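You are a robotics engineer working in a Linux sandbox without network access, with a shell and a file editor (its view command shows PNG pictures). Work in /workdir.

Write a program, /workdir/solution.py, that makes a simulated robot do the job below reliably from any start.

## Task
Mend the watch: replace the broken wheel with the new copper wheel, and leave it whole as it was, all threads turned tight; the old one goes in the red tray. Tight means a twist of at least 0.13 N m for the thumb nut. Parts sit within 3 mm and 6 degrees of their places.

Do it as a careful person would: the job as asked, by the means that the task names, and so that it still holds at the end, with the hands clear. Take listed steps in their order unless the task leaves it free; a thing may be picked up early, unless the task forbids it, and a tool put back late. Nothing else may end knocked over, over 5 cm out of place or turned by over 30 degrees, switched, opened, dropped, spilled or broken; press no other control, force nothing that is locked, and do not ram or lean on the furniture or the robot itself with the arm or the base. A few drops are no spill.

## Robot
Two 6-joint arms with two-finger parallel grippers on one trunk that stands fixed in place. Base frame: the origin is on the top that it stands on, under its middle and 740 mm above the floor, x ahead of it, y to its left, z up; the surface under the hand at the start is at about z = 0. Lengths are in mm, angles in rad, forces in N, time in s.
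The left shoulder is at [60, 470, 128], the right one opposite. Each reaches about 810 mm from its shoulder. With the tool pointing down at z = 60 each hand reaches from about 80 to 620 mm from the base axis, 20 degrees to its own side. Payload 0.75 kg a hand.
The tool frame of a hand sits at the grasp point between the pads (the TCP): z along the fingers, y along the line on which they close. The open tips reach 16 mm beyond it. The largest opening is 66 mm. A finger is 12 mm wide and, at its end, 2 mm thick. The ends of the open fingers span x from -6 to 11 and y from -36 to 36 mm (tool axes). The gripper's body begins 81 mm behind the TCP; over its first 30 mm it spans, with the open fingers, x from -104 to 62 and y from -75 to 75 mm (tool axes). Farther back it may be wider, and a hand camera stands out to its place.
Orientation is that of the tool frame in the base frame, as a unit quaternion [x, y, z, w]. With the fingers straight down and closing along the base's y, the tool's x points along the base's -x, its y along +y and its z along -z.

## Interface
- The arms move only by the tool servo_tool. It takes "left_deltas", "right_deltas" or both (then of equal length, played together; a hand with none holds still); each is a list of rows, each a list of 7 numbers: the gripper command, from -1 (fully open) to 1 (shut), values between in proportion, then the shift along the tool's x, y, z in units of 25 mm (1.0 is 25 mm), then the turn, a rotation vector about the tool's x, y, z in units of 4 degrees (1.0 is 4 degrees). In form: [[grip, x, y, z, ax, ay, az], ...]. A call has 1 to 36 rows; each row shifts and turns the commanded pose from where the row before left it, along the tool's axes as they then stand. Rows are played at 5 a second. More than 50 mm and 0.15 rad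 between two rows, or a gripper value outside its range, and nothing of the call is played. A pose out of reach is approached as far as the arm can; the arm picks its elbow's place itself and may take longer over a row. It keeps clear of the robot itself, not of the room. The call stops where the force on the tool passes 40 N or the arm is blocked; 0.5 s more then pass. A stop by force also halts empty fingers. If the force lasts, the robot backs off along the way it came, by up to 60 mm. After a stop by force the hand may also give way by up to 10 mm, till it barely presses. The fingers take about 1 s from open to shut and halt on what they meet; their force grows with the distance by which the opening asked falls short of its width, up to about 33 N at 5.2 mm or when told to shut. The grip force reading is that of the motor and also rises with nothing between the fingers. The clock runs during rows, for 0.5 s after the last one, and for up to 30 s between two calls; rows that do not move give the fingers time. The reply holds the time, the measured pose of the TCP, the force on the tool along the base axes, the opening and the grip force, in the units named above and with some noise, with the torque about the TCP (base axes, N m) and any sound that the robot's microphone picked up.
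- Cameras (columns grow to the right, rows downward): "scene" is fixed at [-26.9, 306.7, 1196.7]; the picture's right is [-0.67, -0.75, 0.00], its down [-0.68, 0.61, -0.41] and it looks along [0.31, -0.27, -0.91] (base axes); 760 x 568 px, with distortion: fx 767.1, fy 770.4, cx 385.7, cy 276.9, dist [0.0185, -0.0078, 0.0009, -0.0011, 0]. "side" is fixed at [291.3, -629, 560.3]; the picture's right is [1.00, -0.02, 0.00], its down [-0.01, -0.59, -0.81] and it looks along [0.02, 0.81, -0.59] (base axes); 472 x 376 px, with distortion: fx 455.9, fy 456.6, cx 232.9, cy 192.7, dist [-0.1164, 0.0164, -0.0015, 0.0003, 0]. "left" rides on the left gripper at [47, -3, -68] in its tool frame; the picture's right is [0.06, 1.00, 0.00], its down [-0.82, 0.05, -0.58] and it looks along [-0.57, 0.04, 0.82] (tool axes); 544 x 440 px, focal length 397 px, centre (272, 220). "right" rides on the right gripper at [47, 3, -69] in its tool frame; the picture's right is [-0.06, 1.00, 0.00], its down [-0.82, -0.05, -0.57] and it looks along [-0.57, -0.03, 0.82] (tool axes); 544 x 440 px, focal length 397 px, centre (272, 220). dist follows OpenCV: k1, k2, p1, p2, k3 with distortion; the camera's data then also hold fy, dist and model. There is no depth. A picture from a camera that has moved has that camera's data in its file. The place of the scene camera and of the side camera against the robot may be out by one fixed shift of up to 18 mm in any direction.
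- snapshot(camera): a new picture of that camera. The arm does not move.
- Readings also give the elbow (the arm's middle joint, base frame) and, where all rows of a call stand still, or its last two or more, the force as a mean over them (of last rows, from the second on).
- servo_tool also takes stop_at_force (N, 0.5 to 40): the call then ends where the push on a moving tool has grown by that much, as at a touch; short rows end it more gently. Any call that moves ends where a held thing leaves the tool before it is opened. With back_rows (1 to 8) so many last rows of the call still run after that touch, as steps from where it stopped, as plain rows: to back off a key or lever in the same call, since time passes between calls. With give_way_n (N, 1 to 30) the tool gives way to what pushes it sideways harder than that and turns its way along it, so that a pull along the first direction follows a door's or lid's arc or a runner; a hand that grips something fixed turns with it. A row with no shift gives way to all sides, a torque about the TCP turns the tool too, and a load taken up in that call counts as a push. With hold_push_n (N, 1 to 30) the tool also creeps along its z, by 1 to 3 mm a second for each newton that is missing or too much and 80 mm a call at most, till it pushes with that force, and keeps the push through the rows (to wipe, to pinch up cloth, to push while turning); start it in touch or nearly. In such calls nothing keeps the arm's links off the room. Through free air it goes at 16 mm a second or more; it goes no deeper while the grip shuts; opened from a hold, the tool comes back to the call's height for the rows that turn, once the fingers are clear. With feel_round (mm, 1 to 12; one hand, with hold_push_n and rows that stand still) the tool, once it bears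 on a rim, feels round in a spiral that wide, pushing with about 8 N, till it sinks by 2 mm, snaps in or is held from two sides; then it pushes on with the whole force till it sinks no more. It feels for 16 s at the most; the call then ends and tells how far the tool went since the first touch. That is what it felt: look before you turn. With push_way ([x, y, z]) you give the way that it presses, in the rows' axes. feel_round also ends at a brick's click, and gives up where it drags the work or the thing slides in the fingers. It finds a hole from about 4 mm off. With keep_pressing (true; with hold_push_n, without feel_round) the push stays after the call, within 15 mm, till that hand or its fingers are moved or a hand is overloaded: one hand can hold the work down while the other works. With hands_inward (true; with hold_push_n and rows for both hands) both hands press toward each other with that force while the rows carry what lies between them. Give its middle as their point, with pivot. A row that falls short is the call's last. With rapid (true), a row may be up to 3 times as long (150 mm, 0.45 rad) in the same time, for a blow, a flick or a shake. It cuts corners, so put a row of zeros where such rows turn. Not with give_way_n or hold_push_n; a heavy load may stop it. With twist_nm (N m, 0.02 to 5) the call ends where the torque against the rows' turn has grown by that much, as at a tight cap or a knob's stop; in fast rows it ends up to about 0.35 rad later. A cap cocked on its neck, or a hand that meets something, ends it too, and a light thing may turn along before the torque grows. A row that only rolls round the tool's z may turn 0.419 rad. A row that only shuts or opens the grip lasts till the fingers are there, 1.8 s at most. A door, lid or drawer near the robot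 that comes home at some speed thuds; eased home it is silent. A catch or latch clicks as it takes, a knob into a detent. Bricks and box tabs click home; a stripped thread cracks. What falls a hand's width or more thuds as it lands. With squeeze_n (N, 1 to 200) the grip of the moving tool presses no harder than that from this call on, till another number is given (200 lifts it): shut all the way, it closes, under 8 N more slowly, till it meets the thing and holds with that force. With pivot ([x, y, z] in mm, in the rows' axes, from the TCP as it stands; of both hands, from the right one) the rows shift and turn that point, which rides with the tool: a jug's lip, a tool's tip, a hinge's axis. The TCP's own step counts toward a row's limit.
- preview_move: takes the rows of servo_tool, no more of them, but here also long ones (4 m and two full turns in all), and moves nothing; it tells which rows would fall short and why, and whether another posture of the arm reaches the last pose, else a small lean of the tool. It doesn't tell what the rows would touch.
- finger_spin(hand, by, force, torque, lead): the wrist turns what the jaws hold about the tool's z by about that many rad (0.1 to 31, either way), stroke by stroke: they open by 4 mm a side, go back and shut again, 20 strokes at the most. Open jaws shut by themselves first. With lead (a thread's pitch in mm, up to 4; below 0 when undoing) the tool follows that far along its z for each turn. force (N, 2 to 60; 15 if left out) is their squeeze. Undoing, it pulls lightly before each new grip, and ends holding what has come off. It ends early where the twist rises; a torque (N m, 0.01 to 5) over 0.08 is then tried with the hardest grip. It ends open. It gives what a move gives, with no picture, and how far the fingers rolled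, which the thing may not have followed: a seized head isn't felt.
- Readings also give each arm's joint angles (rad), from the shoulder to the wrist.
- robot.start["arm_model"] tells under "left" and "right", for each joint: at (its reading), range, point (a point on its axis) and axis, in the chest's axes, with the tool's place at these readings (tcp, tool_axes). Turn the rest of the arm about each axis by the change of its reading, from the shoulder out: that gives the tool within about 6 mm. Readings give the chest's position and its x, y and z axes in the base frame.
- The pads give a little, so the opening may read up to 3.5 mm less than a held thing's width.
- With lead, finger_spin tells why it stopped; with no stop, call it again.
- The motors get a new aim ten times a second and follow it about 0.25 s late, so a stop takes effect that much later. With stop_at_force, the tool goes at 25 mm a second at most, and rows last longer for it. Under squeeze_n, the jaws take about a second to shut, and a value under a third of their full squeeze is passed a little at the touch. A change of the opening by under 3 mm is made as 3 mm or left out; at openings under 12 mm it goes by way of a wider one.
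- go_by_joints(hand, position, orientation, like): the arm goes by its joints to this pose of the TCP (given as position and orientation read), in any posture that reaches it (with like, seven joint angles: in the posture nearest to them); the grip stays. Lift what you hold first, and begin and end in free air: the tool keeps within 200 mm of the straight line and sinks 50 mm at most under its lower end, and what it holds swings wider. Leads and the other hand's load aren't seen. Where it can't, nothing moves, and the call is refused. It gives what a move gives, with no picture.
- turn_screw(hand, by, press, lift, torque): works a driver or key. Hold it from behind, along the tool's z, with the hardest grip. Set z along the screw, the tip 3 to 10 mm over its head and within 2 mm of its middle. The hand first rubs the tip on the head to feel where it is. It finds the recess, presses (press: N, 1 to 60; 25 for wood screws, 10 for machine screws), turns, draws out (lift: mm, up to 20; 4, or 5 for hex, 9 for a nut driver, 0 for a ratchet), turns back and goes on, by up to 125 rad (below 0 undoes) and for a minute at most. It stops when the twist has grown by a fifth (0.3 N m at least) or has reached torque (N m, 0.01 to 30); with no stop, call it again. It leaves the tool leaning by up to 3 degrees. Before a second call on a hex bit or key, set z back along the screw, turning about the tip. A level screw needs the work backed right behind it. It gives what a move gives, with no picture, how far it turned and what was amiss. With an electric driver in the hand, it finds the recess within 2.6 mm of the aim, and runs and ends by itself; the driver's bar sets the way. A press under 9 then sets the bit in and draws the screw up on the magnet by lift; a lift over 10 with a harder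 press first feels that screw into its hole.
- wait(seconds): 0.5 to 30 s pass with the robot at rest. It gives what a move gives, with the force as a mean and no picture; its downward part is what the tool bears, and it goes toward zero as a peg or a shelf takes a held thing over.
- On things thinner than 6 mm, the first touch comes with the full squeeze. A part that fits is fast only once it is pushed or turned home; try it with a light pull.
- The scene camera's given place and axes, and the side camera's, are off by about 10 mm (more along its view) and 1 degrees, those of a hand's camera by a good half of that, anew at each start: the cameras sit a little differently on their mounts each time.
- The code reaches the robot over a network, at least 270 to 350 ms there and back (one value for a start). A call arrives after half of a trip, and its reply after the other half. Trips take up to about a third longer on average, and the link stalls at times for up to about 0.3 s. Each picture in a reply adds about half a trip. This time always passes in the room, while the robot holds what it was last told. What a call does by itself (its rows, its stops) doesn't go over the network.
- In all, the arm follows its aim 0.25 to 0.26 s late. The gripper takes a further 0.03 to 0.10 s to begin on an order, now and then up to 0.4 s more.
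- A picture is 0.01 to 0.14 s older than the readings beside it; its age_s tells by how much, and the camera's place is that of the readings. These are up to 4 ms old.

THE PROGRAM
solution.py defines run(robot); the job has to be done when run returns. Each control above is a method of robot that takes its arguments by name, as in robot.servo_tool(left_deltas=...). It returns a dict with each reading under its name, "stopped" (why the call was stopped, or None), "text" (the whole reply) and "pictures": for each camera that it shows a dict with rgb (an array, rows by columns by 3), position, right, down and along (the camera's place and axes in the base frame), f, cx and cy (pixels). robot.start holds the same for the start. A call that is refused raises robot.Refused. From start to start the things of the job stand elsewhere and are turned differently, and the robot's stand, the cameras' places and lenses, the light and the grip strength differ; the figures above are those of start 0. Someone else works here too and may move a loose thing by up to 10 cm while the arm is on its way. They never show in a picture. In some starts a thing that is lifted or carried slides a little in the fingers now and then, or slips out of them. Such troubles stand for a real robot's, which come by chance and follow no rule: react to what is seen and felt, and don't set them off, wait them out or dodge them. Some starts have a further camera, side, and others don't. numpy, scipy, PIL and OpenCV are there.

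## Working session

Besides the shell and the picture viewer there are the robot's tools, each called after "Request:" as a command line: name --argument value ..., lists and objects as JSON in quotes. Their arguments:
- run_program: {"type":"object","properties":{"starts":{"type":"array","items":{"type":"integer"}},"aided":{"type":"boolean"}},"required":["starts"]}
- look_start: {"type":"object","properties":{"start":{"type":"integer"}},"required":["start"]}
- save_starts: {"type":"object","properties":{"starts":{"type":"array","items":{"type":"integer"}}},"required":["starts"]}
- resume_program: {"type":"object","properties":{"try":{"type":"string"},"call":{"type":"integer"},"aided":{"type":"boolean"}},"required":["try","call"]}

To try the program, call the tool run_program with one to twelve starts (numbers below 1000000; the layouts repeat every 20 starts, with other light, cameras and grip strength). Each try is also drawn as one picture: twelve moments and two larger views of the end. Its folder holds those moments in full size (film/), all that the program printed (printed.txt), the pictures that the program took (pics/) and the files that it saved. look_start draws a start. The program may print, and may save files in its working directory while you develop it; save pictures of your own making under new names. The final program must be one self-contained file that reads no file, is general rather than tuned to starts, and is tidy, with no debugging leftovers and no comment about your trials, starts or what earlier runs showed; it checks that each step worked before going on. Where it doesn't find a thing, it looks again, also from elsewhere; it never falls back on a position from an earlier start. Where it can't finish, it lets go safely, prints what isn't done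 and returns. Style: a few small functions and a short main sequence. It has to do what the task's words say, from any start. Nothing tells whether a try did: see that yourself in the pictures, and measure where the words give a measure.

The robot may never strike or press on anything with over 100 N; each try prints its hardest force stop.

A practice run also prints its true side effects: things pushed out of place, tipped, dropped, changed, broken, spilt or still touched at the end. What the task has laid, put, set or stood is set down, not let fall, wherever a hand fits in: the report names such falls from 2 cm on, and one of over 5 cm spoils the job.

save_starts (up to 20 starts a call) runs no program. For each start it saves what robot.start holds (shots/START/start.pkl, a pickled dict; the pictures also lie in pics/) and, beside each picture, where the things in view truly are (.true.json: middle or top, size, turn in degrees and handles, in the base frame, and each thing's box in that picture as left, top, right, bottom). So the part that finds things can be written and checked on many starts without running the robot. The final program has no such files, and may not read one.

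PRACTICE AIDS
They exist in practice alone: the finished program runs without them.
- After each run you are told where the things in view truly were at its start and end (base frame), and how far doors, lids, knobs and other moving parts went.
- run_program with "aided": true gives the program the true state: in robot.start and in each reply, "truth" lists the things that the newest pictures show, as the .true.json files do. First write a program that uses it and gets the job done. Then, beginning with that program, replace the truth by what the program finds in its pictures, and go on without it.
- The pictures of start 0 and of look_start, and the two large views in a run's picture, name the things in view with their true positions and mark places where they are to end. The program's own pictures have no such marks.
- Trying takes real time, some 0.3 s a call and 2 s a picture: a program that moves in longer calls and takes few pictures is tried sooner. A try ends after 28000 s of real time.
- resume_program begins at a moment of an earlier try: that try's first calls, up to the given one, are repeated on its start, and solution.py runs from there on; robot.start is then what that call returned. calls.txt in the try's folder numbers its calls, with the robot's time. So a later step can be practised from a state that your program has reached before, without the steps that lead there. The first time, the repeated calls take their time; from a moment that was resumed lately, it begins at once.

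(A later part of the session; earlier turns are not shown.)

```bash
cd /workdir; cat src/e_parts.py src/f_bench.py
```

```text
# ---------------------------------------------------------------- parts

@dataclass(eq=False)
class Part:
    """A loose thing. Its own frame lies at the middle of its foot."""

    name: str
    stages: list                # how to fit its edges
    rings: list                 # how to spot it
    radius: float
    height: float
    period: float               # it looks the same after this turn
    width: float = 0            # between the shut fingers
    handle: tuple = (0, 0, 3)   # where the fingertips go
    seat: np.ndarray = None     # its place in the watch
    depth: float = 0            # how far above the seat it comes free
    facing: float = 0           # where the hand's camera looks when the part is gripped at its seat
    pose: np.ndarray = None

    def at(self, frame, within=3):
        return norm(gap(self.pose, frame)[:3]) < within

    @property
    def mounted(self):
        """Whether it is on its post."""
        if self.seat is None:
            return False
        miss = gap(self.seat, self.pose)
        return norm(miss[:2]) < 3 and -4 < miss[2] < self.depth - 2

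    def hull(self, frame):
        """Points round its edges and foot when it has this pose."""
        edges = np.concatenate([curve.points for curve in self.stages[0][0]])
        return place(frame, np.r_[edges, edges * [1, 1, 0]])

    def turned(self, frame, degrees):
        """The pose that looks the same as frame and heads most nearly this way."""
        return frame @ upright((0, 0, 0), self.period * round(wrap(degrees - heading(frame)) / self.period))


def small_part(name, curves, colour, body, *sizes, **details):
    """A part that is spotted as a patch of colour with a radius of body."""
    rings = [(0, 0.85 * body, colour), (body + 6, body + 12, -colour)]
    return Part(name, staged(curves, 14, 8, 4, 3), rings, *sizes, **details)


def wheel(name, colour, **details):
    return small_part(name, [cogs(20, colour)], colour, 20, 22, 9, 18, width=13, handle=(0, 0, 8),
                      seat=upright(polar(44, 105, 11.8), 6), depth=15, facing=-75, **details)


def watch_parts():
    """The cap, the minute hand, the hour hand, the three nuts and the dial."""
    cap = small_part("cap", [circle(7.85, 8.9, -WARM, 80, 8.9)], WARM, 8, 8, 12, 1, width=14.8,
                     seat=upright(62 * UP), depth=6)
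    minute = small_part("minute hand", hand_shape(-WARM, 47, 50.5, 4.8, 58.7), -WARM, 9, 50, 10, 360, width=17.5,
                        seat=upright(51 * UP), depth=17)
    hour = small_part("hour hand", hand_shape(-BRIGHT, 27.4, 33.1, 7.3, 45.3), -BRIGHT, 9, 40, 10, 360, width=17.5,
                      seat=upright(41 * UP, -120), depth=27, facing=-90)
    nuts = [small_part("thumb nut", [circle(10.1, 10.2, -WARM, 100, 10.2)], WARM, 10, 11, 10, 1, width=19.5,
                       seat=upright(polar(72, stud, 40)), depth=10, facing=stud) for stud in STUDS]
    dial = Part("dial", dial_stages(8), [(46, 82, 2 * WARM + BRIGHT), (92, 104, -2 * WARM - BRIGHT)], 86, 8, 360,
                width=44.6, handle=(0, 63, 2.5), seat=upright(32 * UP), depth=16)
    return [cap, minute, hour, *nuts, dial]


def find(view, part, half, levels):
    """Fit a part in a view: where it is thought to be, or else within half of there on one of these levels."""
    def trial(guess, depth):
        found = fit(view, part.stages, guess, spread(5, 5, depth, 0.015, 0.015, 0.15))
        return found._replace(share=0.0) if abs(found.pose[2, 3] - guess[2, 3]) > 3 * depth or found.count < 35 else found

    found = trial(part.pose, 3)
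    if found.share < 0.65:
        middle = part.height / 2 * UP
        turns = heading(part.pose) + np.arange(0, part.period, 15 if part.period > 90 else 6)
        places = [spot - middle for level in levels
                  for spot in spots(view, part.rings, [*part.pose[:2, 3], level] + middle, half, 3)]
        found = best([found] + [trial(upright(foot, turn), 4) for foot in places for turn in turns])
    if found.share > 0.5:
        part.pose = found.pose
    return found.share > 0.5


# ---------------------------------------------------------------- looking

HIGH = 98   # fingertips at this height carry a part clear over the watch
LOW = 50    # and at this one over all else
BOARD = 115
CELL = 4


def shifts(most, step):
    ticks = range(-most, most + 1, step)
    return sorted((pose((x, y, 0)) for x in ticks for y in ticks), key=lambda shift: norm(shift[:2, 3]))


NEARBY = shifts(6, 3)


class Bench:
    """The arms and what they know: where the watch and the parts are, and where the table is bare."""

    def __init__(self, robot):
        self.robot = robot
        self.arms = [Arm(robot, "left"), Arm(robot, "right")]
        self.scene_frame = np.eye(4)
        self.stack = watch_parts()
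        self.cap, self.minute, self.hour, *self.nuts, self.dial = self.stack
        self.old, self.new = wheel("broken wheel", -RED), wheel("copper wheel", RED)
        self.tray = Part("red tray", staged(tray_shape(), 24, 12, 6, 3), [(0, 36, RED), (66, 74, -RED)], 64, 20, 180)
        self.things = [*self.stack, self.old, self.new, self.tray]
        for part in self.things:
            part.pose = upright((0, 0, 0)) if part.seat is None else part.seat
        self.post_turn = 0.0
        self.cells, self.bare, self.booked = None, False, {}

    def use(self, arm):
        """Send the arms other than this one home."""
        for other in self.arms:
            home = other.base @ other.home
            if other is not arm and norm(gap(other.tool, home)[:3]) > 40:
                other.rise(HIGH)
                other.go(home, 40)
        return arm

    def arm_for(self, point, wanted=None):
        return wanted if wanted and wanted.reach(point) < REACH + 15 else min(self.arms, key=lambda arm: arm.reach(point))

    def overviews(self):
        """Views of the table: by the fixed camera with the arms out of its way, and then by the hands."""
        self.use(None)
        picture = self.robot.snapshot(camera="scene")["pictures"]["scene"]
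        yield View(picture, self.scene_frame @ camera_of(picture))
        for x, y in ((170, 270), (170, 70), (330, 270)):
            for arm in self.arms:
                self.use(arm).travel(arm.base @ pointing_down((x, y * np.sign(arm.pivots[0, 1]), 190), 0), HIGH)
                yield arm.look()

    # -- the watch

    def find_watch(self):
        """Find the watch from afar and make its frame the one to work in."""
        for view in self.overviews():
            for centre in spots(view, WATCH_RINGS, place(self.scene_frame, (330, 0, 40)), 300):
                red = np.log(view.sample(view.project(centre + polar(72, np.arange(360)))[None]))[0] @ RED
                guess = upright(centre - 40 * UP, gaussian_filter1d(red, 3, mode="wrap").argmax())
                found = fit(view, dial_stages(40)[2:], guess, spread(4, 4, 1, 0.01, 0.01, 0.06))
                if found.share > 0.4:
                    change = inv(upright(found.pose[:3, 3] * [1, 1, 0], heading(found.pose)))
                    self.scene_frame = change @ self.scene_frame
                    for arm in self.arms:
                        arm.base = change @ arm.base
                    return
        raise Trouble("the watch is not to be seen")

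    def calibrate(self, arm):
        """Look at the dial from three sides."""
        towards = np.degrees(np.arctan2(*-arm.shoulder[1::-1]))
        arm.loosen(20)
        for turn, back, height in ((0, 70, 130), (-70, 50, 110), (70, 50, 110), (0, 0, 110)):
            self.use(arm).travel(pointing_down(polar(-back, towards + turn, height), towards + turn), height)
            view = arm.look()
            starts = [None] + [upright(centre - 40 * UP, twist) for centre in spots(view, WATCH_RINGS, 40 * UP, 70, 1)
                               for twist in (0, -8, 8)]
            if not arm.sight(view, dial_stages(40), 0.7, starts + NEARBY):
                raise Trouble(f"the {arm.side} camera does not find the dial")

    def landmarks(self, arm):
        """The edges of the watch that are in sight, and the share of them that has to be found."""
        if self.dial.at(self.dial.seat, 12):
            return dial_stages(40)[1:], 0.7
        wheel = moved(CENTRE_WHEEL, upright((0, 0, 0), self.post_turn))
        return staged(wheel if arm.load is self.dial else wheel + CASE, 10, 5, 3, 2), 0.5

    def observe(self, arm, needed=True):
        """A view by the arm's camera. It measures the load and, over the watch, corrects the arm."""
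        view = arm.look()
        if arm.load:
            self.gauge(arm, view)
        if norm(arm.tips[:2]) > 95:
            return view
        for slack, starts in ((1, NEARBY), (10, shifts(24, 4))):
            doubt = arm.doubt
            arm.loosen(slack)
            if arm.sight(view, *self.landmarks(arm), starts):
                return view
            arm.doubt = doubt
        if needed:
            raise Trouble("the watch is not where it was")
        return view

    def gauge(self, arm, view):
        """Measure how the load sits in the fingers, and leave it out of the view. Tells whether it was seen."""
        part, axes, guess = arm.load, np.kron(np.eye(2), arm.tool[:3, :3]), arm.tool @ arm.held
        doubt = spread(3, 3, 3, 0.03, 0.03, 0.05) if part is self.dial else spread(2, 0.4, 1.2, 0.01, 0.03, 0.06)
        starts = [raised(guess, -slide) for slide in (0, 3, 6)] + [shift @ guess for shift in NEARBY[1:9]]
        found = best((fit(view, part.stages, guess, axes @ doubt @ axes.T, start) for start in starts), 0.7)
        if found.share > 0.45:
            arm.held = inv(arm.tool) @ found.pose
        if part is not self.dial:
            view.hide(part.hull(arm.tool @ arm.held))
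        return found.share > 0.45

    # -- the table

    def survey(self, view):
        """Note which cells of the table are bare in this view."""
        self.cells, colours, seen = view.from_above(np.zeros(3), 520, CELL)
        watch = (abs(self.cells[..., :2]).max(-1) < BOARD) | (norm(self.cells - [135, 0, 0], axis=-1) < 45)
        seen &= norm(self.cells - view.camera[:3, 3], axis=-1) < 1.7 * view.camera[2, 3]
        sample = seen & ~watch & (norm(self.cells, axis=-1) < 330)
        if sample.any():
            tint = colours - np.median(colours[sample], axis=0)
            plain = (abs(tint @ WARM) < 0.13) & (abs(tint @ RED) < 0.13) & (tint @ BRIGHT > -0.6)
            plain &= abs((tint - cv2.blur(tint, (3, 3))) @ BRIGHT) < 0.1
            self.bare = np.where(seen, plain, self.bare) & ~watch

    def room_for(self, part, arms):
        """The cells where these arms can stand a part, with room for the fingers."""
        room = max(part.radius + 14, 32)
        free = distance_transform_edt(self.bare) * CELL > room
        others = [(thing.pose[:3, 3], thing.radius) for thing in self.things if thing is not part and thing.pose[2, 3] < 8]
        others += [(spot, thing.radius) for thing, spot in self.booked.items() if thing is not part]
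        for centre, radius in others:
            free &= norm((self.cells - centre)[..., :2], axis=-1) > room + radius
        for arm in arms:
            ahead = place(inv(arm.base), self.cells)[..., 0]
            free &= (arm.reach(self.cells) > 240) & (arm.reach(self.cells) < REACH - 5) & (ahead > 120) & (ahead < 440)
        return self.cells[free]

    def book(self, part, arms):
        """Book the free spot nearest to a part's seat, looking the table over till there is one."""
        views = self.overviews()
        while not len(cells := self.room_for(part, arms)):
            view = next(views, None)
            if view is None:
                raise Trouble(f"there is no room on the table for the {part.name}")
            self.survey(view)
        self.booked[part] = cells[norm(cells - part.seat[:3, 3], axis=1).argmin()]

    # -- the parts

    def guesses(self, part):
        """Poses within reach at which the overviews show something like a part."""
        last, middle = part.pose, part.height / 2 * UP
        for view in self.overviews():
            for spot in spots(view, part.rings, last[:3, 3] * [1, 1, 0] + middle, 200 if part in self.stack else 480, 3):
                guess = upright(spot - middle, heading(last))
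                taken = any(thing.at(guess, 15) for thing in self.things if thing is not part)
                if abs(spot[:2]).max() > BOARD - 10 and self.arm_for(spot).reach(spot) < REACH + 30 and not taken:
                    yield guess

    def grip_for(self, arm, part, yaw=None):
        """The pose of the tool that grips a part where it is."""
        centre, offset = place(part.pose, part.handle), 1.0 if part in self.nuts and part.mounted else 2.5
        if yaw is None:
            yaw = self.yaw_for(arm, part)
        beyond = wrap(arm.joints_for(pointing_down(centre, yaw))[5], 2 * np.pi)
        yaw -= np.degrees(beyond - np.clip(beyond, -ROLL, ROLL))
        lean = np.cross(centre - arm.shoulder, UP) / arm.reach(centre) * np.interp(arm.reach(centre), [565, 580], [0, 0.04])
        return pose(centre, lean) @ pointing_down(polar(offset, yaw), yaw)

    def yaw_for(self, arm, part):
        """Where the hand's camera looks in the grip. Near the watch the fingers shut along its rim."""
        if part.period == 360:
            return part.facing + heading(part.pose) - heading(part.seat)
        if part.mounted:
            return part.facing
        x, y = part.pose[:2, 3]
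        return np.degrees(np.arctan2(y, x)) if np.hypot(x, y) < BOARD else heading(arm.base)

    def hover(self, arm, part, height, needed=True):
        """Bring the hand this high over the place where a part is thought to be, and look."""
        if not arm.load:
            arm.width = part.width + 15 if 0 < part.width < 30 else OPEN
        self.use(arm).travel(raised(self.grip_for(arm, part), height) @ pose((height / 3 - 9, 0, 0)), HIGH)
        return self.observe(arm, needed)

    def inspect(self, arm, part):
        """Look at a part on its post. The first look tells how it has to be turned in the end."""
        untouched = part.pose is part.seat
        there = find(self.hover(arm, part, part.depth + 22), part, 3, [part.pose[2, 3]])
        if untouched:
            part.pose = part.seat = upright(part.seat[:3, 3], heading(part.pose))
        return there or untouched

    def search(self, arm, part, height):
        """Look for a loose part from this high above it. Over the watch it may lie on several levels."""
        distance = norm(part.pose[:2, 3])
        view = self.hover(arm, part, max(height, (HIGH - 12 - part.pose[2, 3]) * (distance < BOARD)), False)
        for thing in self.things:
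            if thing is not part and thing.radius < 12:
                view.hide(thing.hull(thing.pose))
        return find(view, part, 60, (0, 12, 28, 44, 58) if distance < BOARD + 45 else [0])

    def close_in(self, part, wanted):
        """Look for a part where it is thought to be. Gives the arm that hangs over it if it is there."""
        arm = self.arm_for(place(part.pose, part.handle), wanted)
        near = norm(arm.tips - place(part.pose, part.handle)) < 45
        for height in [80] if part is self.tray else [28] if near else [75, 28]:
            if part.mounted:
                return arm if self.inspect(arm, part) else None
            if not self.search(arm, part, height):
                return None
        return arm

    def locate(self, part, wanted=None):
        """Find a part, also if it was moved or has fallen. Gives the arm that then hangs over it."""
        last = part.pose
        for guess in chain([last, upright(last[:3, 3] * [1, 1, 0], heading(last))], self.guesses(part)):
            part.pose = guess
            arm = self.close_in(part, wanted)
            if arm:
                return arm
            part.pose = last
        raise Trouble(f"the {part.name} is not to be seen")
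```

```bash
cd /workdir; cat src/g_job.py; cat dev/harness.py dev/mk.py dev/x_short.py dev/f.sh
```

```text
# ---------------------------------------------------------------- handling

THREAD = 6              # turns, of 1 mm each, that a nut has on its stud
STROKE = ROLL / np.pi   # turns in one sweep of the wrist
TIGHT = 0.18            # N m


class Job(Bench):
    """The steps of the work. Each checks itself, raises Trouble if it failed, and can then be tried again."""

    # -- holding

    def grasp(self, arm, part):
        tool = self.grip_for(arm, part)
        arm.settle(raised(tool, part.height + 2), 1.8, 4)
        arm.settle(tool, 1.2, 1.3)
        arm.set_fingers(0)
        self.hold(arm, part)

    def hold(self, arm, part):
        """Check that the shut fingers have the part, which they have drawn to their middle."""
        if abs(arm.opening - part.width) > 2.5:
            raise Trouble(f"the fingers missed the {part.name}")
        held = inv(arm.tool) @ part.pose
        arm.load, arm.held = part, pose((0, -place(held, part.handle)[1], 0)) @ held

    def release(self, arm):
        """Stop pushing, open the fingers, and draw them off the part."""
        part, arm.load = arm.load, None
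        part.pose = arm.tool @ arm.held
        arm.play([arm.holding(arm.joints)] * 2)
        arm.set_fingers(part.width + (22 if part is self.dial else 14))
        arm.glide(raised(arm.tool, 22))

    def lift(self, arm, height):
        """Draw the load straight up till its foot is at this height."""
        goal = raised(arm.tool, height - (arm.tool @ arm.held)[2, 3])
        for beyond in (5, 10, 15):
            arm.glide(raised(goal, beyond), free=False)
            if arm.tool[2, 3] > goal[2, 3]:
                return
        raise Trouble(f"the {arm.load.name} does not come free")

    def take(self, part, wanted=None):
        """Take a part off the watch, or up from wherever it lies. Gives the arm that holds it."""
        arm = self.locate(part, wanted)
        free = part.seat[2, 3] + part.depth if part.mounted else part.pose[2, 3] + 3
        self.grasp(arm, part)
        if part.mounted and part in self.nuts:
            self.unscrew(arm, part)
        self.lift(arm, free + 2)
        part.pose = raised(part.pose, 200)
        if not self.gauge(arm, arm.look()):
            raise Trouble(f"the {part.name} does not sit well in the fingers")
        return arm

    def carry(self, arm, tool):
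        """Carry the load to a pose, as low as the things on the way allow."""
        way = np.linspace((arm.tool @ arm.held)[:2, 3], (tool @ arm.held)[:2, 3], 30)
        self.use(arm).travel(tool, HIGH if norm(way, axis=1).min() < BOARD + arm.load.radius else LOW)

    def tool_over(self, arm, point):
        tool = pointing_down((0, 0, 0), heading(arm.base))
        return pose(point - (tool @ arm.held)[:3, 3]) @ tool

    def set_down(self, arm, point):
        """Stand the load on a point, by touch."""
        self.carry(arm, raised(self.tool_over(arm, point), 24))
        self.observe(arm)
        tool = self.tool_over(arm, point)
        arm.glide(raised(tool, 7))
        for depth in (-4, -9, -14):
            arm.glide(raised(tool, depth), free=False)
            height = arm.tool[2, 3] - tool[2, 3]
            if height > depth + 2.5 and (height < 5 or depth < -4):
                break
        if height > 7:
            self.bare = self.bare & (norm((self.cells - point)[..., :2], axis=-1) > 20)
            self.booked.pop(arm.load, None)
            self.lift(arm, LOW - 15)
            raise Trouble(f"something is in the way of the {arm.load.name}")
        self.release(arm)

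    def park(self, arm, arms=None):
        """Stand the load on its booked spot, or on a new one if that is out of reach."""
        part, arms = arm.load, arms or [arm]
        if part not in self.booked or any(each.reach(self.booked[part]) > REACH for each in arms):
            self.book(part, arms)
        self.set_down(arm, self.booked[part])

    def fetch(self, part, arm):
        """Get a part into this arm's fingers, by way of the table if only the other arm reaches it."""
        first = self.take(part, arm)
        if first is not arm:
            self.park(first, self.arms)
            if self.take(part, arm) is not arm:
                raise Trouble(f"the {part.name} lies out of the {arm.side} arm's reach")

    # -- nuts

    def regrip(self, arm, nut, roll):
        """Open the fingers, roll the wrist back, and centre it on the nut."""
        arm.load = None
        arm.roll(roll, nut.width + 14)
        arm.settle(self.grip_for(arm, nut, heading(arm.tool) + 180), 2, 1.5)

    def stroke(self, arm, nut, way, **options):
        """Turn a nut by one sweep of the wrist, up (1) or down (-1). Tells whether it turned to the end."""
        self.regrip(arm, nut, -way * ROLL)
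        ending = way < 0 and nut.at(nut.seat, 1.1)
        done = arm.roll(way * ROLL, 0, 0.2 if ending else 0.41, 1 if way > 0 else -4, **options)
        height = nut.pose[2, 3] - nut.seat[2, 3] + way * (ROLL + way * arm.joints[5]) / (2 * np.pi)
        nut.pose = raised(nut.seat, np.clip(height, 0, THREAD))
        self.hold(arm, nut)
        return done

    def unscrew(self, arm, nut):
        """Undo a nut till it is seen to stand above its thread."""
        for _ in range(3):
            for _ in range(int((THREAD + 0.4 - max(0, nut.pose[2, 3] - nut.seat[2, 3])) / STROKE) + 1):
                self.stroke(arm, nut, 1)
            self.observe(arm)
            nut.pose = raised(nut.seat, (arm.tool @ arm.held)[2, 3] - nut.seat[2, 3])
            if nut.pose[2, 3] > nut.seat[2, 3] + THREAD - 1:
                return
        raise Trouble("a thumb nut does not come off")

    def tighten(self, arm, nut):
        """Run a nut down till it bears, then twist it tight slowly."""
        for _ in range(11):
            if not self.stroke(arm, nut, -1, twist_nm=0.1):
                self.regrip(arm, nut, 0.0)
                stopped = not arm.roll(-0.9, 0, 0.03, -4, twist_nm=TIGHT)
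                self.hold(arm, nut)
                if stopped or -arm.reply[arm.side + "_wrist_torque"][2] > TIGHT:
                    return
        raise Trouble("a thumb nut does not get tight")

    # -- building up

    def rehearse(self, arm, part):
        """Look at the open case from where a part will be put in, and see how the centre wheel is turned."""
        tool = self.grip_for(arm, replace(part, pose=part.seat))
        self.use(arm).width = OPEN
        for height in (70, 40):
            arm.travel(raised(tool, height), HIGH)
            view = arm.look()
            if not arm.sight(view, staged(CASE, 14, 8, 4, 2), 0.5, NEARBY + shifts(24, 6)):
                arm.loosen(10)
                raise Trouble("the open case is not to be seen")
            found = best(fit(view, staged(CENTRE_WHEEL, 6, 3, 2), upright((0, 0, 0), self.post_turn + turn),
                             spread(0.5, 0.5, 0.5, 0.005, 0.005, 0.1)) for turn in (0, -7.5, 7.5, -15, 15))
            if found.share > 0.5:
                self.post_turn = heading(found.pose)

    def aim(self, arm, goal):
        """The pose of the tool that brings the load to a goal, or to one that looks the same."""
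        part = arm.load
        if part.period < 360:
            goal = part.turned(goal, heading(pointing_down((0, 0, 0), part.facing) @ arm.held))
        return goal @ inv(arm.held)

    def lower(self, arm, tool, depth):
        """Push the load gently over its post and home. Tells whether it went."""
        snaps = arm.load is self.cap
        for beyond in (-4, -8, -12, -16, -20, -24) if snaps else (depth - 7, -4, -8)[int(depth < 8):]:
            arm.glide(raised(tool, beyond), free=False)
            height = arm.tool[2, 3] - tool[2, 3]
            if "click" in (arm.reply.get("heard") or "") if snaps else height < 2 and beyond < 0:
                return True
            if height > depth - (0.5 if snaps else 1.5):
                return False
        return False

    def insert(self, arm, goal):
        """Measure the load and the watch from just above, and lower the load to its goal."""
        part = arm.load
        depth = part.seat[2, 3] + part.depth - goal[2, 3]
        self.carry(arm, raised(self.aim(arm, goal), depth + 18))
        for _ in range(4):
            arm.glide(raised(self.aim(arm, goal), depth + 9), free=False)
            self.observe(arm)
            over = arm.line_up(raised(self.aim(arm, goal), depth + 3), 100 * (part is self.dial))
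            if self.lower(arm, raised(over, -depth - 3), depth):
                return
        self.lift(arm, goal[2, 3] + depth + 2)
        raise Trouble(f"the {part.name} does not go on")

    def check(self, arm, part, goal):
        """See that a part that was let go sits at its goal."""
        part.pose = goal = part.turned(goal, heading(part.pose))
        view = arm.look() if part is self.dial else self.hover(arm, part, 24)
        found = fit(view, part.stages, goal, spread(0.8, 0.8, 3, 0.015, 0.015, 0.08))
        miss = gap(goal, found.pose)
        part.pose = found.pose
        if found.share < 0.35 or norm(miss[:3]) > 2 or (part.period == 360 and abs(miss[5]) > 0.07):
            raise Trouble(f"the {part.name} does not sit in its place")

    # -- steps

    def prepare(self):
        """Learn the arms, find the things, and book a place on the table for each part."""
        for arm in self.arms:
            arm.anchor()
        self.use(None)
        for arm in self.arms:
            arm.find_mount()
        self.find_watch()
        for arm in self.arms:
            self.calibrate(arm)
        self.survey(next(self.overviews()))
        for thing in (self.tray, self.new):
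            thing.pose = upright((0, 0, 0))
            thing.pose = next(self.guesses(thing), thing.pose)
            if thing.at(np.eye(4)):
                raise Trouble(f"the {thing.name} is not to be seen")
        self.book(self.old, self.arms)
        for part in (self.dial, self.minute, self.hour, self.cap, *self.nuts):
            self.book(part, [self.arm_for(place(part.seat, part.handle))])

    def take_off(self, part):
        self.park(self.take(part))

    def discard(self, part):
        arm = self.locate(self.tray)
        self.fetch(part, arm)
        if self.locate(self.tray, arm) is not arm:
            raise Trouble("the red tray was moved")
        self.set_down(arm, self.tray.pose[:3, 3] + 4 * UP)
        view = self.hover(arm, self.tray, 80)
        seen = find(view, self.tray, 60, [0]) and find(view, part, 40, [3])
        if not seen or any(abs(place(inv(self.tray.pose), part.pose[:3, 3])) > [35, 25, 9]):
            raise Trouble(f"the {part.name} does not lie in the red tray")
        self.booked.pop(part, None)

    def put_on(self, part):
        arm, goal = self.arm_for(place(part.seat, part.handle)), part.seat
        if not self.dial.at(self.dial.seat, 30):
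            self.rehearse(arm, part)
        if part is self.new:
            goal = goal @ upright((0, 0, 0), -1.2 * self.post_turn)
        if part in self.nuts:
            goal = raised(goal, THREAD)
        self.fetch(part, arm)
        if part in (self.hour, self.minute):
            self.insert(arm, upright((0, 0, 0), self.post_turn) @ goal)
            if abs(self.post_turn) > 2:
                arm.glide(arm.tool @ arm.held @ upright((0, 0, 0), -self.post_turn) @ inv(arm.held), free=False)
                self.post_turn = 0.0
        else:
            self.insert(arm, goal)
        self.release(arm)
        self.check(arm, part, goal)

    def screw_on(self, nut):
        arm = self.arm_for(nut.seat[:3, 3])
        self.locate(nut, arm)
        if not nut.at(nut.seat, THREAD - 1):
            self.put_on(nut)
        self.grasp(arm, nut)
        self.tighten(arm, nut)
        self.release(arm)
        self.check(arm, nut, nut.seat)

    def withdraw(self):
        self.use(None)

    def free_hand(self, arm):
        """Leave a load on its post or stand it on the table, and bring the fingers clear."""
        if arm.load and replace(arm.load, pose=arm.tool @ arm.held).mounted:
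            self.release(arm)
        elif arm.load:
            self.park(arm)
        elif arm.tips[2] < HIGH - 12:
            arm.set_fingers(max(33, arm.opening + 14))
            arm.glide(raised(arm.tool, 20), free=False)
        arm.rise(HIGH)

    def let_go(self):
        for arm in self.arms:
            for _ in range(3):
                with suppress(Trouble, self.robot.Refused):
                    self.free_hand(arm)
                    break

    def steps(self):
        return [(self.prepare,), *((self.take_off, part) for part in self.stack), (self.discard, self.old),
                (self.put_on, self.new), (self.put_on, self.dial), *((self.screw_on, nut) for nut in self.nuts),
                (self.put_on, self.hour), (self.put_on, self.minute), (self.put_on, self.cap), (self.withdraw,)]


def attempt(job, step, *parts):
    """Do a step, starting it afresh after trouble. Tells whether it worked."""
    for _ in range(5):
        try:
            step(*parts)
            return True
        except (Trouble, job.robot.Refused) as trouble:
            print(f"Trouble: {trouble}")
            job.let_go()
    return False


def run(robot):
    job = Job(robot)
    steps = job.steps()
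    while steps and attempt(job, *steps[0]):
        del steps[0]
    for step, *parts in steps:
        print("Not done:", step.__name__.replace("_", " "), *(part.name for part in parts))


# ================= development only =================
import pickle, sys, traceback, base64, zlib, time as _time
np.set_printoptions(linewidth=250, suppress=True, precision=1)
LOG, STATE, CALL0, BLOB, DEPTH, JOB, FITS = [], {}, 0, None, [0], [None], []
STOP_AFTER = None
OUT = open('out.txt', 'w')
def say(*a): print('  ' * DEPTH[0] + ' '.join(str(x) for x in a), file=OUT, flush=True)
def pp(f): return '%s h%.1f l%.1f' % (f[:3, 3], heading(f), np.degrees(np.arccos(np.clip(f[2, 2], -1, 1))))
def extra(r):
    std = ('time', 'left_', 'right_', 'chest', 'left joints', 'right joints', 'truth')
    return ' | '.join(l for l in r['text'].split('\n') if l and not l.startswith(std))[:260]
class Spy:
    def __init__(s, robot):
        s.robot = robot; s.start = robot.start; s.Refused = robot.Refused
    def __getattr__(s, name):
        def call(**kw):
            f = sys._getframe(1); st = []
            while f and len(st) < 30:
                if f.f_code.co_name not in ('traced', 'play', 'call', '<genexpr>', 'look', 'new_look'): st.append(f.f_code.co_name)
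                f = f.f_back
            try: r = getattr(s.robot, name)(**kw)
            except s.Refused as e:
                say('REFUSED', name, e); raise
            k = dict(r); k['pictures'] = {c: {**p, 'rgb': cv2.imencode('.png', p['rgb'], [cv2.IMWRITE_PNG_COMPRESSION, 1])[1].tobytes()} for c, p in r.get('pictures', {}).items()}
            LOG.append(dict(name=name, kw=kw, r=k, tag='<'.join(st[:3]), stack=st))
            if name == 'snapshot': say('#%d' % (len(LOG) - 1), 'PIC', kw['camera'], '<'.join(st[:3]))
            return r
        return call
_note = Arm.note
def note(a, r):
    _note(a, r)
    if LOG and r is not a.robot.start and hasattr(a, 'command'):
        s = a.side; t = a.tool; e = LOG[-1]; e['est'] = t; e['side'] = s
        say('#%d' % (len(LOG) - 1), s[0], 't%.0f' % r['time'], '<'.join(e['stack'][:2]), a.tips, 'y%.0f' % wrap(heading(t) + 180), 'l%.1f' % np.degrees(np.arccos(min(1, -t[2, 2]))),
            'c', gap(a.reading, a.command)[:3].round(0), 'F', np.round(r[s + '_contact_force']), 'Tz', r[s + '_wrist_torque'][2], 'o', a.opening, extra(r))
Arm.note = note
NAMES = {'cap': 'centre cap', 'minute hand': 'long minute hand', 'hour hand': 'short hour hand', 'dial': 'dial ring'}
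def truths():
    for e in LOG[::-1]:
        if e['r'].get('truth'): return e['r']['truth']
    return []
WATCH = [None]
def true_pose(part):
    for t in truths():
        if t['name'] == 'watch case':
            WATCH[0] = upright(np.array(t['centre']) * [1, 1, 0] - polar(40, t['yaw'] + 90), t['yaw'] + 90)
    if WATCH[0] is None: return ''
    out = []
    for t in truths():
        if t['name'] == NAMES.get(part.name, part.name):
            off = {'minute hand': 25, 'hour hand': 18}.get(part.name, 0)
            c = np.array(t['centre']) - polar(off, t['yaw'] + 90); c[2] = t['foot_top_z'][0]
            f = inv(WATCH[0]) @ upright(c, t['yaw'] + 90 * (part.name != 'red tray'))
            out.append((norm(gap(f, part.pose)[:3]), 'TRUE %s h%.0f tilt%d' % (f[:3, 3], heading(f), t['tilt'])))
    return min(out)[1] if out else ''
_look = Arm.look
def new_look(self):
    v = _look(self); LOG[-1].update(camera=v.camera.copy(), tool=self.tool, opening=self.opening, joints=self.joints, mount=self.mount, held=self.held if self.load else None); v.entry = LOG[-1]; return v
Arm.look = new_look
_fit = fit
def fit(*a, **k):
    r = _fit(*a, **k); FITS.append(r); return r
def fits():
    b = best(FITS) if FITS else None
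    return 'fits %d best %.2f/%d' % (len(FITS), b.share, b.count) if b else ''
_sight = Arm.sight
def sight(a, view, *x, **k):
    del FITS[:]; t0 = a.tool; ok = _sight(a, view, *x, **k); g = gap(t0 @ pose(TIP * UP), a.tool @ pose(TIP * UP))
    say('sight', ok, fits(), 'moved', g[:3], np.degrees(g[3:])); view.entry['seen'] = view.camera.copy(); return ok
Arm.sight = sight
_find = find
def find(view, part, *x, **k):
    del FITS[:]; ok = _find(view, part, *x, **k); say('find', part.name, ok, fits(), pp(part.pose), true_pose(part))
    if hasattr(view, 'entry'): view.entry.setdefault('finds', []).append((part.name, part.pose.copy(), ok))
    return ok
def trace(cls, name, after=None):
    inner = getattr(cls, name)
    def traced(self, *a, **k):
        show = [x.name if isinstance(x, Part) else x.side if isinstance(x, Arm) else np.round(x, 1) if isinstance(x, (float, int)) or (isinstance(x, np.ndarray) and x.ndim == 1) else '' for x in a]
        say('>', name, *show); DEPTH[0] += 1; del FITS[:]
        try:
            r = inner(self, *a, **k)
            if after: say('=', name, r if isinstance(r, (bool, np.bool_)) else '', after(self, *a))
            return r
        except Trouble as t:
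            if not getattr(t, 'told', 0): say('!! TROUBLE', t); t.told = 1
            raise
        finally: DEPTH[0] -= 1
    traced.__name__ = name
    setattr(cls, name, traced)
for _n, _a in dict(prepare=lambda j: {p.name: s for p, s in j.booked.items()}, calibrate=None, take_off=None, discard=None, put_on=None, tighten=None, locate=None, grasp=None, take=None,
                   unscrew=lambda j, arm, nut: '%s %s' % (pp(nut.pose), true_pose(nut)), screw_on=None, set_down=None, insert=None, lower=lambda *a: '', rehearse=lambda j, *a: j.post_turn, let_go=None, release=None, press=None,
                   gauge=lambda j, arm, *a: '%s held %s at %s' % (fits(), gap(pose(TIP * UP, np.diag([-1.0, 1, -1])), arm.held) * [1, 1, 1, 57.3, 57.3, 57.3], pp(arm.tool @ arm.held)),
                   check=lambda j, arm, part, *a: '%s %s %s' % (fits(), pp(part.pose), true_pose(part))).items():
    if hasattr(Job, _n): trace(Job, _n, _a)
_line_up = Arm.line_up
def line_up(a, tool, span):
    aim = _line_up(a, tool, span); say('lined up: miss', gap(tool, a.tool) * [1, 1, 1, 57.3, 57.3, 57.3], 'bias', gap(tool, aim)[:2], 'target', place(tool, TIP * UP), 'sag', a.sag * 1e3, 'fr', a.friction * 1e3); return aim
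Arm.line_up = line_up
def dump(job):
    ix = lambda p: None if p is None else job.things.index(p)
    plain = lambda o, skip: {k: v for k, v in o.__dict__.items() if k not in skip and isinstance(v, (np.ndarray, float, int, bool, str, tuple, type(None), np.bool_))}
    return pickle.dumps(dict(job=plain(job, ('cells',)), booked={ix(p): s for p, s in job.booked.items()}, things=[plain(p, ()) for p in job.things],
                             arms=[(plain(a, ('load',)), ix(a.load)) for a in job.arms], start=START0, done=DONE[0]))
def restore(job, d):
    job.__dict__.update(d['job']); job.booked = {job.things[i]: s for i, s in d['booked'].items()}
    ticks = np.arange(-520, 520 + CELL / 2, CELL); job.cells = np.stack(np.broadcast_arrays(ticks[:, None], ticks[None], 0.0), -1)
    for p, s in zip(job.things, d['things']): p.__dict__.update({k: v for k, v in s.items() if k in KEEP})
    for a, (s, load) in zip(job.arms, d['arms']):
        a.__dict__.update(s); a.load = None if load is None else job.things[load]; _note(a, job.robot.start)
KEEP = ('pose', 'seat', 'handle')
DONE, SKIP, START0 = [0], 0, None
class Halt(BaseException): pass
_attempt = attempt
def attempt(job, step, *parts):
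    ok = True
    if DONE[0] == 0 and BLOB: restore(job, BLOB)
    if DONE[0] >= SKIP:
        if STOP_AFTER is not None and DONE[0] > STOP_AFTER: raise Halt
        STATE[CALL0 + len(LOG)] = dump(job); say('=== STEP', DONE[0], step.__name__, *(p.name for p in parts), 'at call', CALL0 + len(LOG), 'cpu %.0f' % _time.process_time())
        ok = _attempt(job, step, *parts)
    DONE[0] += 1
    return ok
_run = run
def run(robot):
    global START0, BLOB, SKIP
    robot = Spy(robot)
    if BLOB:
        BLOB = pickle.loads(zlib.decompress(base64.b64decode(BLOB))); SKIP = BLOB['done']
        robot.start = {**BLOB['start'], **{k: v for k, v in robot.start.items() if k != 'pictures'}}
    START0 = {'arm_model': robot.start['arm_model'], 'pictures': {c: {k: v for k, v in p.items() if k != 'rgb'} for c, p in robot.start['pictures'].items()}}
    try: _run(robot)
    except Halt: pass
    except Exception:
        traceback.print_exc(file=OUT); OUT.flush(); print(traceback.format_exc()[-700:])
    finally: pickle.dump(dict(start=robot.start, log=LOG, state=STATE), open('log.pkl', 'wb'))
"""mk.py [clean] [from=RUN:STEP] [stop=N] [extra=file]"""
import sys,pickle,zlib,base64,glob
a=dict((x.split('=')+[''])[:2] for x in sys.argv[1:])
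src=''.join(open(f).read() for f in sorted(glob.glob('/workdir/src/[a-z]_*.py')))
if 'clean' not in a:
    src+=open('/workdir/dev/harness.py').read()
    if 'from' in a:
        run,step=a['from'].split(':')
        d=pickle.load(open(f'/workdir/runs/{run}/log.pkl','rb'))
        k=[k for k,v in d['state'].items() if pickle.loads(v)['done']==int(step)][0]
        print('resume at call',k)
        src+='BLOB=%r\nCALL0=%d\n'%(base64.b64encode(zlib.compress(d['state'][k])).decode(),k)
    if 'stop' in a: src+='STOP_AFTER=%s\n'%a['stop']
    if 'extra' in a: src+=open('/workdir/dev/'+a['extra']).read()
compile(src,'s','exec')
open('/workdir/solution.py','w').write(src)
print(len(src.split('\n')),'lines')
Job.steps = lambda j: [(j.prepare,), *((j.take_off, p) for p in (j.cap, j.minute, j.hour, j.nuts[2])), (j.screw_on, j.nuts[2]), *((j.put_on, p) for p in (j.hour, j.minute, j.cap)), (j.withdraw,)]
#!/bin/bash
# f.sh RUN STEP  -> compact trace of one step
sed 's/  */ /g; s/\[ /[/g; s/; the commanded pose is now the measured one//; s/stopped in row/STOP/; s/ (\(left\|right\) hand)//; s/ | stopped.*//' /workdir/runs/$1/out.txt | awk -v s=$2 '/=== STEP/{on=($3==s)} on' | grep -v '> gauge\|anchor<\| PIC ' | cut -c1-${3:-160}
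```

```bash
cd /workdir; dev/f.sh 020_start0 5 220 | sed -n 1,130p
```

```text
=== STEP 5 screw_on thumb nut at call 139 cpu 4
> screw_on thumb nut
 > locate thumb nut right
 #139 r t321 go<travel [79. -149.1 26.3] y0 l0.6 c [3. 3. 11.] F [-1. -1. -3.] Tz -0.01 o 33.8 
 find thumb nut True fits 1 best 0.85/85 [78.8 -148.6 0.3] h128.0 l0.8 TRUE [79. -150. 0.] h-33 tilt0
 > put_on thumb nut
 > take thumb nut right
 > locate thumb nut right
 #141 r t323 go<travel [79.2 -148.9 27.4] y0 l0.5 c [4. 3. 17.] F [-2. -2. -4.] Tz 0.0 o 33.8 
 find thumb nut True fits 1 best 0.81/81 [78.8 -148.4 0.5] h127.8 l1.0 TRUE [79. -150. 0.] h-33 tilt0
 > grasp right thumb nut
 #143 r t327 glide<settle [80.8 -148.6 16.4] y-0 l0.2 c [3. 3. 28.] F [-2. -1. -1.] Tz -0.03 o 33.8 
 #144 r t330 glide<settle [81. -148.3 3.9] y-0 l0.3 c [3. 3. 25.] F [-2. -2. -0.] Tz 0.0 o 33.8 
 #145 r t332 set_fingers<grasp [80.8 -148.6 4.2] y-0 l0.3 c [4. 3. 13.] F [-2. -2. -1.] Tz 0.02 o 19.8 
 #146 r t335 glide<lift [81.1 -148.6 12.8] y-0 l0.3 c [4. 3. 4.] F [5. 5. -1.] Tz 0.01 o 19.8 
 = gauge True fits 1 best 0.70/54 held [2. 0. 3.8 -1.2 -1.1 -127.8] at [79.1 -148.6 9. ] h127.6 l1.0
 > insert right 
 #148 r t337 go<rise [80.1 -149.7 89.2] y-0 l1.3 c [4. 3. -62.] F [1. 2. -4.] Tz -0.01 o 19.8 
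 #149 r t340 go<travel [38. -65.3 106.3] y-60 l0.7 c [42. -82. 5.] F [-8. -13. -2.] Tz -0.02 o 19.4 
 #151 r t343 go<travel [37.6 -63.9 76.7] y-60 l0.8 c [1. 1. 36.] F [2. 5. 2.] Tz 0.0 o 19.4 
 #152 r t346 glide<insert [36.5 -63.5 63.8] y-60 l1.2 c [2. 1. 23.] F [-5. -6. -2.] Tz -0.01 o 19.4 
 = gauge True fits 11 best 0.67/50 held [1.9 0. 4. -1.3 -0.9 -127.8] at [35.5 -61.9 59.7] h68.1 l0.2
 sight True fits 1 best 0.91/98 moved [0.3 0.4 -0.1] [-0. -0. 0.]
 #154 r t350 glide<settle [36.7 -64. 63.7] y-60 l1.4 c [2. 2. 14.] F [-3. -4. -3.] Tz -0.04 o 19.4 
 #155 r t353 glide<line_up [37.6 -65.1 55.1] y-60 l1.5 c [1. 3. 24.] F [6. 8. 0.] Tz -0.01 o 19.4 
 #156 r t356 glide<settle [36.9 -64. 61.2] y-60 l1.3 c [2. 2. 11.] F [7. 10. 1.] Tz 0.03 o 19.4 
 #157 r t359 glide<line_up [37.3 -64.2 60.5] y-60 l1.3 c [1. 2. 18.] F [-6. -8. -3.] Tz -0.02 o 19.4 
 lined up: miss [0.3 -0.3 3.5 -0. -0.1 -0.2] bias [-0.7 0.9] target [37. -63.9 57.1] sag [-0.7 21.4 9.5 -0.1 -2.3 0.5] fr [2.6 13.6 4.6 1.9 2. 3.3]
 > lower right 4.0
 #158 r t362 glide<lower [36.8 -62.9 49.8] y-59 l1.3 c [1. 2. 23.] F [-0. 1. 2.] Tz -0.01 o 19.4 
 = lower True 
 > release right
 #159 r t363 release<put_on [36.5 -63.4 50. ] y-60 l1.5 c [2. 3. 12.] F [-3. -5. -3.] Tz 0.0 o 19.4 
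 #160 r t365 set_fingers<release [36.6 -63.4 50.2] y-59 l1.5 c [2. 3. 15.] F [-2. -3. -2.] Tz -0.01 o 33.4 
 #161 r t368 glide<release [37.1 -63.7 72.1] y-60 l1.4 c [2. 3. -7.] F [7. 10. 2.] Tz 0.02 o 33.4 
 > check right thumb nut 
 #162 r t369 go<travel [37.1 -63.5 66.1] y-60 l0.8 c [1. 2. 22.] F [10. 15. 1.] Tz 0.01 o 33.4 
 sight True fits 3 best 0.85/111 moved [0. -0.5 0.1] [-0. -0. -0.1]
 = check fits 4 best 0.85/111 [35.5 -62.1 46.2] h68.0 l0.1 TRUE [36. -63. 46.] h-105 tilt0
 > grasp right thumb nut
 #164 r t373 glide<settle [36.8 -62.8 61. ] y-60 l0.1 c [2. -0. 28.] F [6. 9. 1.] Tz -0.02 o 33.4 
 #165 r t376 glide<settle [35.8 -62.5 50.3] y-60 l0.1 c [2. 2. 27.] F [-4. -4. -2.] Tz 0.0 o 33.4 
 #166 r t377 set_fingers<grasp [36.3 -62. 50.4] y-60 l0.1 c [1. 1. 15.] F [4. 7. 3.] Tz -0.03 o 19.4 
 > tighten right thumb nut
 #167 r t382 roll<regrip [36.5 -62. 52.9] y-128 l0.0 c [1. 1. 12.] F [-5. -8. -2.] Tz -0.05 o 33.4 
 #168 r t385 glide<settle [35.8 -62.8 47.7] y-128 l0.1 c [2. 3. 18.] F [8. 10. 1.] Tz -0.04 o 33.4 
 #169 r t390 roll<stroke [36.1 -63.8 47.2] y-106 l0.2 c [1. 3. 18.] F [1. 0. 0.] Tz 0.02 o 19.7 
 #170 r t394 roll<regrip [36. -64. 47.5] y-128 l0.2 c [1. 3. 12.] F [3. 5. -0.] Tz 0.05 o 33.7 
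 #171 r t400 roll<stroke [36.5 -65. 46.7] y-106 l0.3 c [1. 3. 16.] F [1. 2. 2.] Tz 0.02 o 19.4 
 #172 r t405 roll<regrip [36.8 -65.4 48. ] y-129 l0.4 c [1. 4. 12.] F [-3. -5. -2.] Tz -0.01 o 33.4 
 #173 r t408 glide<settle [34.5 -63. 49. ] y-129 l0.2 c [3. 0. 14.] F [1. 0. -1.] Tz -0.02 o 33.4 
 #174 r t411 glide<settle [36.8 -63.6 46.9] y-129 l0.2 c [0. 3. 17.] F [5. 7. 0.] Tz 0.01 o 33.4 
 #175 r t415 roll<stroke [36.8 -64.2 46.2] y-105 l0.4 c [1. 3. 17.] F [1. 2. 0.] Tz -0.01 o 19.5 
 #176 r t420 roll<regrip [36.9 -64.4 46.4] y-129 l0.5 c [2. 3. 12.] F [-4. -5. -1.] Tz -0.02 o 33.5 
 #177 r t425 roll<stroke [36.7 -64. 46.2] y-105 l0.7 c [2. 2. 16.] F [6. 7. 4.] Tz 0.03 o 19.8 
 #178 r t429 roll<regrip [36.9 -63.6 47.9] y-129 l0.7 c [2. 1. 10.] F [2. 2. 0.] Tz 0.02 o 33.8 
 #179 r t432 glide<settle [35.8 -63.7 48.1] y-129 l0.2 c [2. 2. 14.] F [1. 2. 1.] Tz 0.05 o 33.8 
 #180 r t435 glide<settle [34.5 -63.7 41.9] y-129 l0.4 c [2. 3. 19.] F [0. 2. -0.] Tz 0.06 o 33.8 
 #181 r t438 glide<settle [35.7 -62.6 46. ] y-129 l0.2 c [1. 2. 14.] F [-1. -2. -2.] Tz -0.04 o 33.8 
 #182 r t440 roll<stroke [36.3 -62.8 46.2] y-161 l0.5 c [1. 2. 15.] F [-2. -2. -0.] Tz -0.05 o 19.8 STOP 4: the torque grew by the amount asked
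 #183 r t443 roll<regrip [36.1 -63.3 46.5] y64 l0.4 c [0. 1. -0.] F [-3. -4. -0.] Tz 0.01 o 33.8 
 #184 r t450 roll<tighten [36. -62.6 46.2] y12 l0.8 c [0. -0. 0.] F [2. 2. 4.] Tz 0.1 o 19.3 
 #185 r t454 roll<regrip [36.5 -62.3 46.3] y-128 l0.9 c [-0. -1. -4.] F [1. 3. 1.] Tz -0.01 o 33.3 
 #186 r t457 roll<stroke [37. -62.4 46.2] y-159 l1.1 c [-1. -0. 0.] F [2. 4. 1.] Tz -0.04 o 19.8 STOP 4: the torque grew by the amount asked
 #187 r t460 roll<regrip [36.7 -63.3 46.1] y64 l0.9 c [0. 1. 0.] F [-1. -4. -1.] Tz 0.02 o 33.8 
 #188 r t467 roll<tighten [36.2 -62.8 45.9] y12 l1.1 c [1. 0. 0.] F [1. 2. 4.] Tz 0.07 o 19.4 
 #189 r t471 roll<regrip [36.5 -63.5 46.1] y-128 l1.0 c [0. 0. -4.] F [-4. -7. -1.] Tz -0.01 o 33.4 
 #190 r t477 roll<stroke [37. -63.5 45.1] y-105 l1.2 c [-1. 1. 1.] F [3. 2. 4.] Tz 0.03 o 19.5 
 #191 r t481 roll<regrip [37.6 -62.7 45.3] y-128 l1.4 c [-1. -1. -3.] F [2. 2. 0.] Tz -0.01 o 33.5 
 #192 r t483 roll<stroke [36.9 -62.3 45.2] y-177 l1.5 c [0. -1. -0.] F [3. 4. 2.] Tz 0.0 o 19.6 STOP 5: the torque grew by the amount asked
 #193 r t486 roll<regrip [36.8 -62.1 44.7] y64 l1.6 c [0. -0. 1.] F [1. 2. 0.] Tz 0.01 o 33.6 
 #194 r t494 roll<tighten [36.8 -62. 45.3] y12 l1.9 c [0. -0. -0.] F [-2. -2. 4.] Tz 0.04 o 19.6 
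 #195 r t498 roll<regrip [35.8 -62.9 44. ] y-127 l1.5 c [1. 1. -3.] F [1. 2. 0.] Tz 0.03 o 33.6 
 #196 r t503 roll<stroke [38.4 -56.5 44.1] y-104 l3.2 c [-1. -5. 1.] F [6. 8. -0.] Tz 0.1 o 17.9 
 #197 r t507 roll<regrip [37.5 -57. 42.2] y-127 l3.1 c [-2. -5. -2.] F [-2. -4. -2.] Tz 0.01 o 33.9 
 #198 r t510 glide<settle [33. -63.7 39.8] y-127 l0.6 c [5. 6. 4.] F [-4. -6. -2.] Tz -0.02 o 33.9 
 #199 r t513 glide<settle [35.8 -63.6 41.3] y-127 l0.2 c [-0. 0. 1.] F [1. 1. -0.] Tz 0.0 o 33.9 
 #200 r t516 glide<settle [34.8 -64.1 39.6] y-128 l0.3 c [1. 1. 4.] F [7. 12. 2.] Tz 0.02 o 33.9 
 #201 r t519 glide<settle [34.2 -63.9 40.4] y-128 l0.3 c [1. 1. 3.] F [5. 8. 1.] Tz 0.0 o 33.9 
 #202 r t522 glide<settle [34. -63.8 42.4] y-127 l0.4 c [1. 1. 1.] F [-6. -6. -1.] Tz -0.04 o 33.9 
 #203 r t528 roll<stroke [23.4 -57.8 41. ] y-32 l0.6 c [12. -5. 2.] F [1. 2. 0.] Tz 0.0 o 0.0 STOP 26: the held thing left the tool
 !! TROUBLE the fingers missed the thumb nut
> let_go
 #204 r t530 set_fingers<free_hand [22.5 -57.3 40.8] y-32 l0.8 c [1. -0. 0.] F [5. 6. 1.] Tz 0.0 o 33.0 
 #205 r t534 glide<free_hand [21.5 -57.1 56.4] y-32 l1.2 c [2. -1. -15.] F [6. 10. 0.] Tz -0.01 o 33.0 
 #206 r t535 go<rise [22.2 -59.5 93.1] y-32 l1.7 c [0. 2. -32.] F [-3. -4. -4.] Tz -0.04 o 33.0 
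> screw_on thumb nut
 > locate thumb nut right
 #208 r t538 go<travel [34.5 -62.4 101. ] y-60 l0.1 c [-11. 4. 8.] F [-5. -6. -3.] Tz 0.03 o 33.0 
 #210 r t540 go<travel [35.2 -62.6 77.2] y-60 l0.1 c [1. 2. 37.] F [7. 9. 2.] Tz -0.01 o 33.0 
 sight True fits 1 best 0.86/129 moved [-3. -0.4 -0.1] [-0.1 0. -0.7]
 find thumb nut True fits 1 best 0.85/85 [35.6 -61.7 40.1] h0.0 l0.2 TRUE [35.9 -61.9 40. ] h-154 tilt0
 > grasp right thumb nut
 #212 r t544 glide<settle [36.1 -61.8 56.3] y-60 l0.3 c [-2. 1. 35.] F [6. 9. 2.] Tz 0.01 o 33.0 
 #213 r t548 glide<settle [36.7 -62.8 45.2] y-60 l0.1 c [1. 2. 26.] F [-4. -7. -3.] Tz -0.02 o 33.0 
 #214 r t550 glide<settle [36.4 -63.1 44.8] y-60 l0.1 c [1. 3. 14.] F [-5. -8. -3.] Tz -0.06 o 33.0 
 #215 r t554 glide<settle [35.8 -62.5 42.9] y-60 l0.1 c [2. 2. 15.] F [6. 8. 1.] Tz -0.03 o 33.0 
 #216 r t555 set_fingers<grasp [36.3 -63.2 40.9] y-60 l0.1 c [2. 3. 17.] F [9. 14. 2.] Tz 0.03 o 19.8 
 > tighten right thumb nut
 #217 r t559 roll<regrip [36.4 -63.3 40.2] y-129 l0.1 c [1. 3. 18.] F [5. 9. 0.] Tz 0.05 o 33.8 
 #218 r t562 glide<settle [35.2 -63. 41.3] y-129 l0.1 c [3. 2. 14.] F [7. 11. -1.] Tz 0.01 o 33.8 
 #219 r t565 glide<settle [35.9 -62.9 43.2] y-129 l0.2 c [1. 3. 15.] F [7. 10. 0.] Tz 0.02 o 33.8 
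 #220 r t568 roll<stroke [45.9 -67.3 42.9] y147 l1.1 c [-9. 7. 16.] F [3. 5. 1.] Tz -0.01 o 0.0 STOP 10: the held thing left the tool
 !! TROUBLE the fingers missed the thumb nut
> let_go
 #221 r t570 set_fingers<free_hand [45.9 -67.4 42.8] y148 l1.1 c [0. 0. 0.] F [2. 3. 1.] Tz 0.01 o 33.0 
 #222 r t573 glide<free_hand [45.3 -67.8 56.7] y148 l0.7 c [1. 0. -14.] F [8. 12. 0.] Tz 0.01 o 33.0 
 #223 r t575 go<rise [44.1 -69.2 90.4] y148 l0.6 c [2. 1. -28.] F [-3. -4. -3.] Tz -0.03 o 33.0 
> screw_on thumb nut
 > locate thumb nut right
 #225 r t583 go<travel [36.5 -61.2 101.5] y-60 l0.6 c [8. -6. 4.] F [4. 6. 3.] Tz 0.06 o 33.0 
 #227 r t585 go<travel [35.7 -63. 76. ] y-60 l0.1 c [0. 2. 37.] F [8. 11. 1.] Tz 0.02 o 33.0 
 sight True fits 1 best 0.86/113 moved [4. 0.6 -0.1] [-0. -0.1 1. ]
 find thumb nut True fits 1 best 0.84/84 [35.6 -61.7 40.2] h0.0 l0.0 TRUE [36. -63. 40.] h-154 tilt0
 > grasp right thumb nut
 #229 r t589 glide<settle [37.2 -62.3 56.8] y-60 l0.3 c [3. 3. 33.] F [6. 8. 2.] Tz 0.01 o 33.0 
 #230 r t592 glide<settle [34.5 -63. 43.4] y-60 l0.1 c [3. 2. 27.] F [2. 3. 1.] Tz -0.01 o 33.0 
 #231 r t595 glide<settle [36.1 -62.1 47.3] y-60 l0.2 c [1. 2. 10.] F [0. 2. 1.] Tz 0.04 o 33.0 
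 #232 r t598 glide<settle [35.6 -63. 42. ] y-60 l0.2 c [2. 3. 16.] F [3. 4. 1.] Tz 0.03 o 33.0 
 #233 r t600 set_fingers<grasp [36.8 -62.9 42.5] y-60 l0.2 c [1. 3. 14.] F [-3. -6. -0.] Tz 0.01 o 19.8 
 > tighten right thumb nut
 #234 r t604 roll<regrip [36.6 -63.9 40.6] y-128 l0.3 c [1. 4. 16.] F [6. 9. 1.] Tz 0.04 o 33.8 
 #235 r t607 glide<settle [35.2 -62.1 42.3] y-128 l0.1 c [3. 2. 14.] F [6. 9. 1.] Tz 0.0 o 33.8 
 #236 r t611 roll<stroke [49.9 -67. 43.4] y144 l1.3 c [-13. 7. 14.] F [4. 6. 1.] Tz -0.03 o 0.0 STOP 10: the held thing left the tool
 !! TROUBLE the fingers missed the thumb nut
> let_go
 #237 r t612 set_fingers<free_hand [49.5 -66.6 43.2] y144 l1.2 c [0. -0. 0.] F [4. 6. 1.] Tz 0.02 o 33.0 
 #238 r t616 glide<free_hand [48.8 -67.7 57.2] y144 l0.8 c [1. 1. -14.] F [7. 11. -0.] Tz -0.02 o 33.0 
 #239 r t618 go<rise [48.3 -68.7 92. ] y144 l0.4 c [1. 2. -29.] F [-3. -4. -4.] Tz -0.02 o 33.0 
> screw_on thumb nut
```

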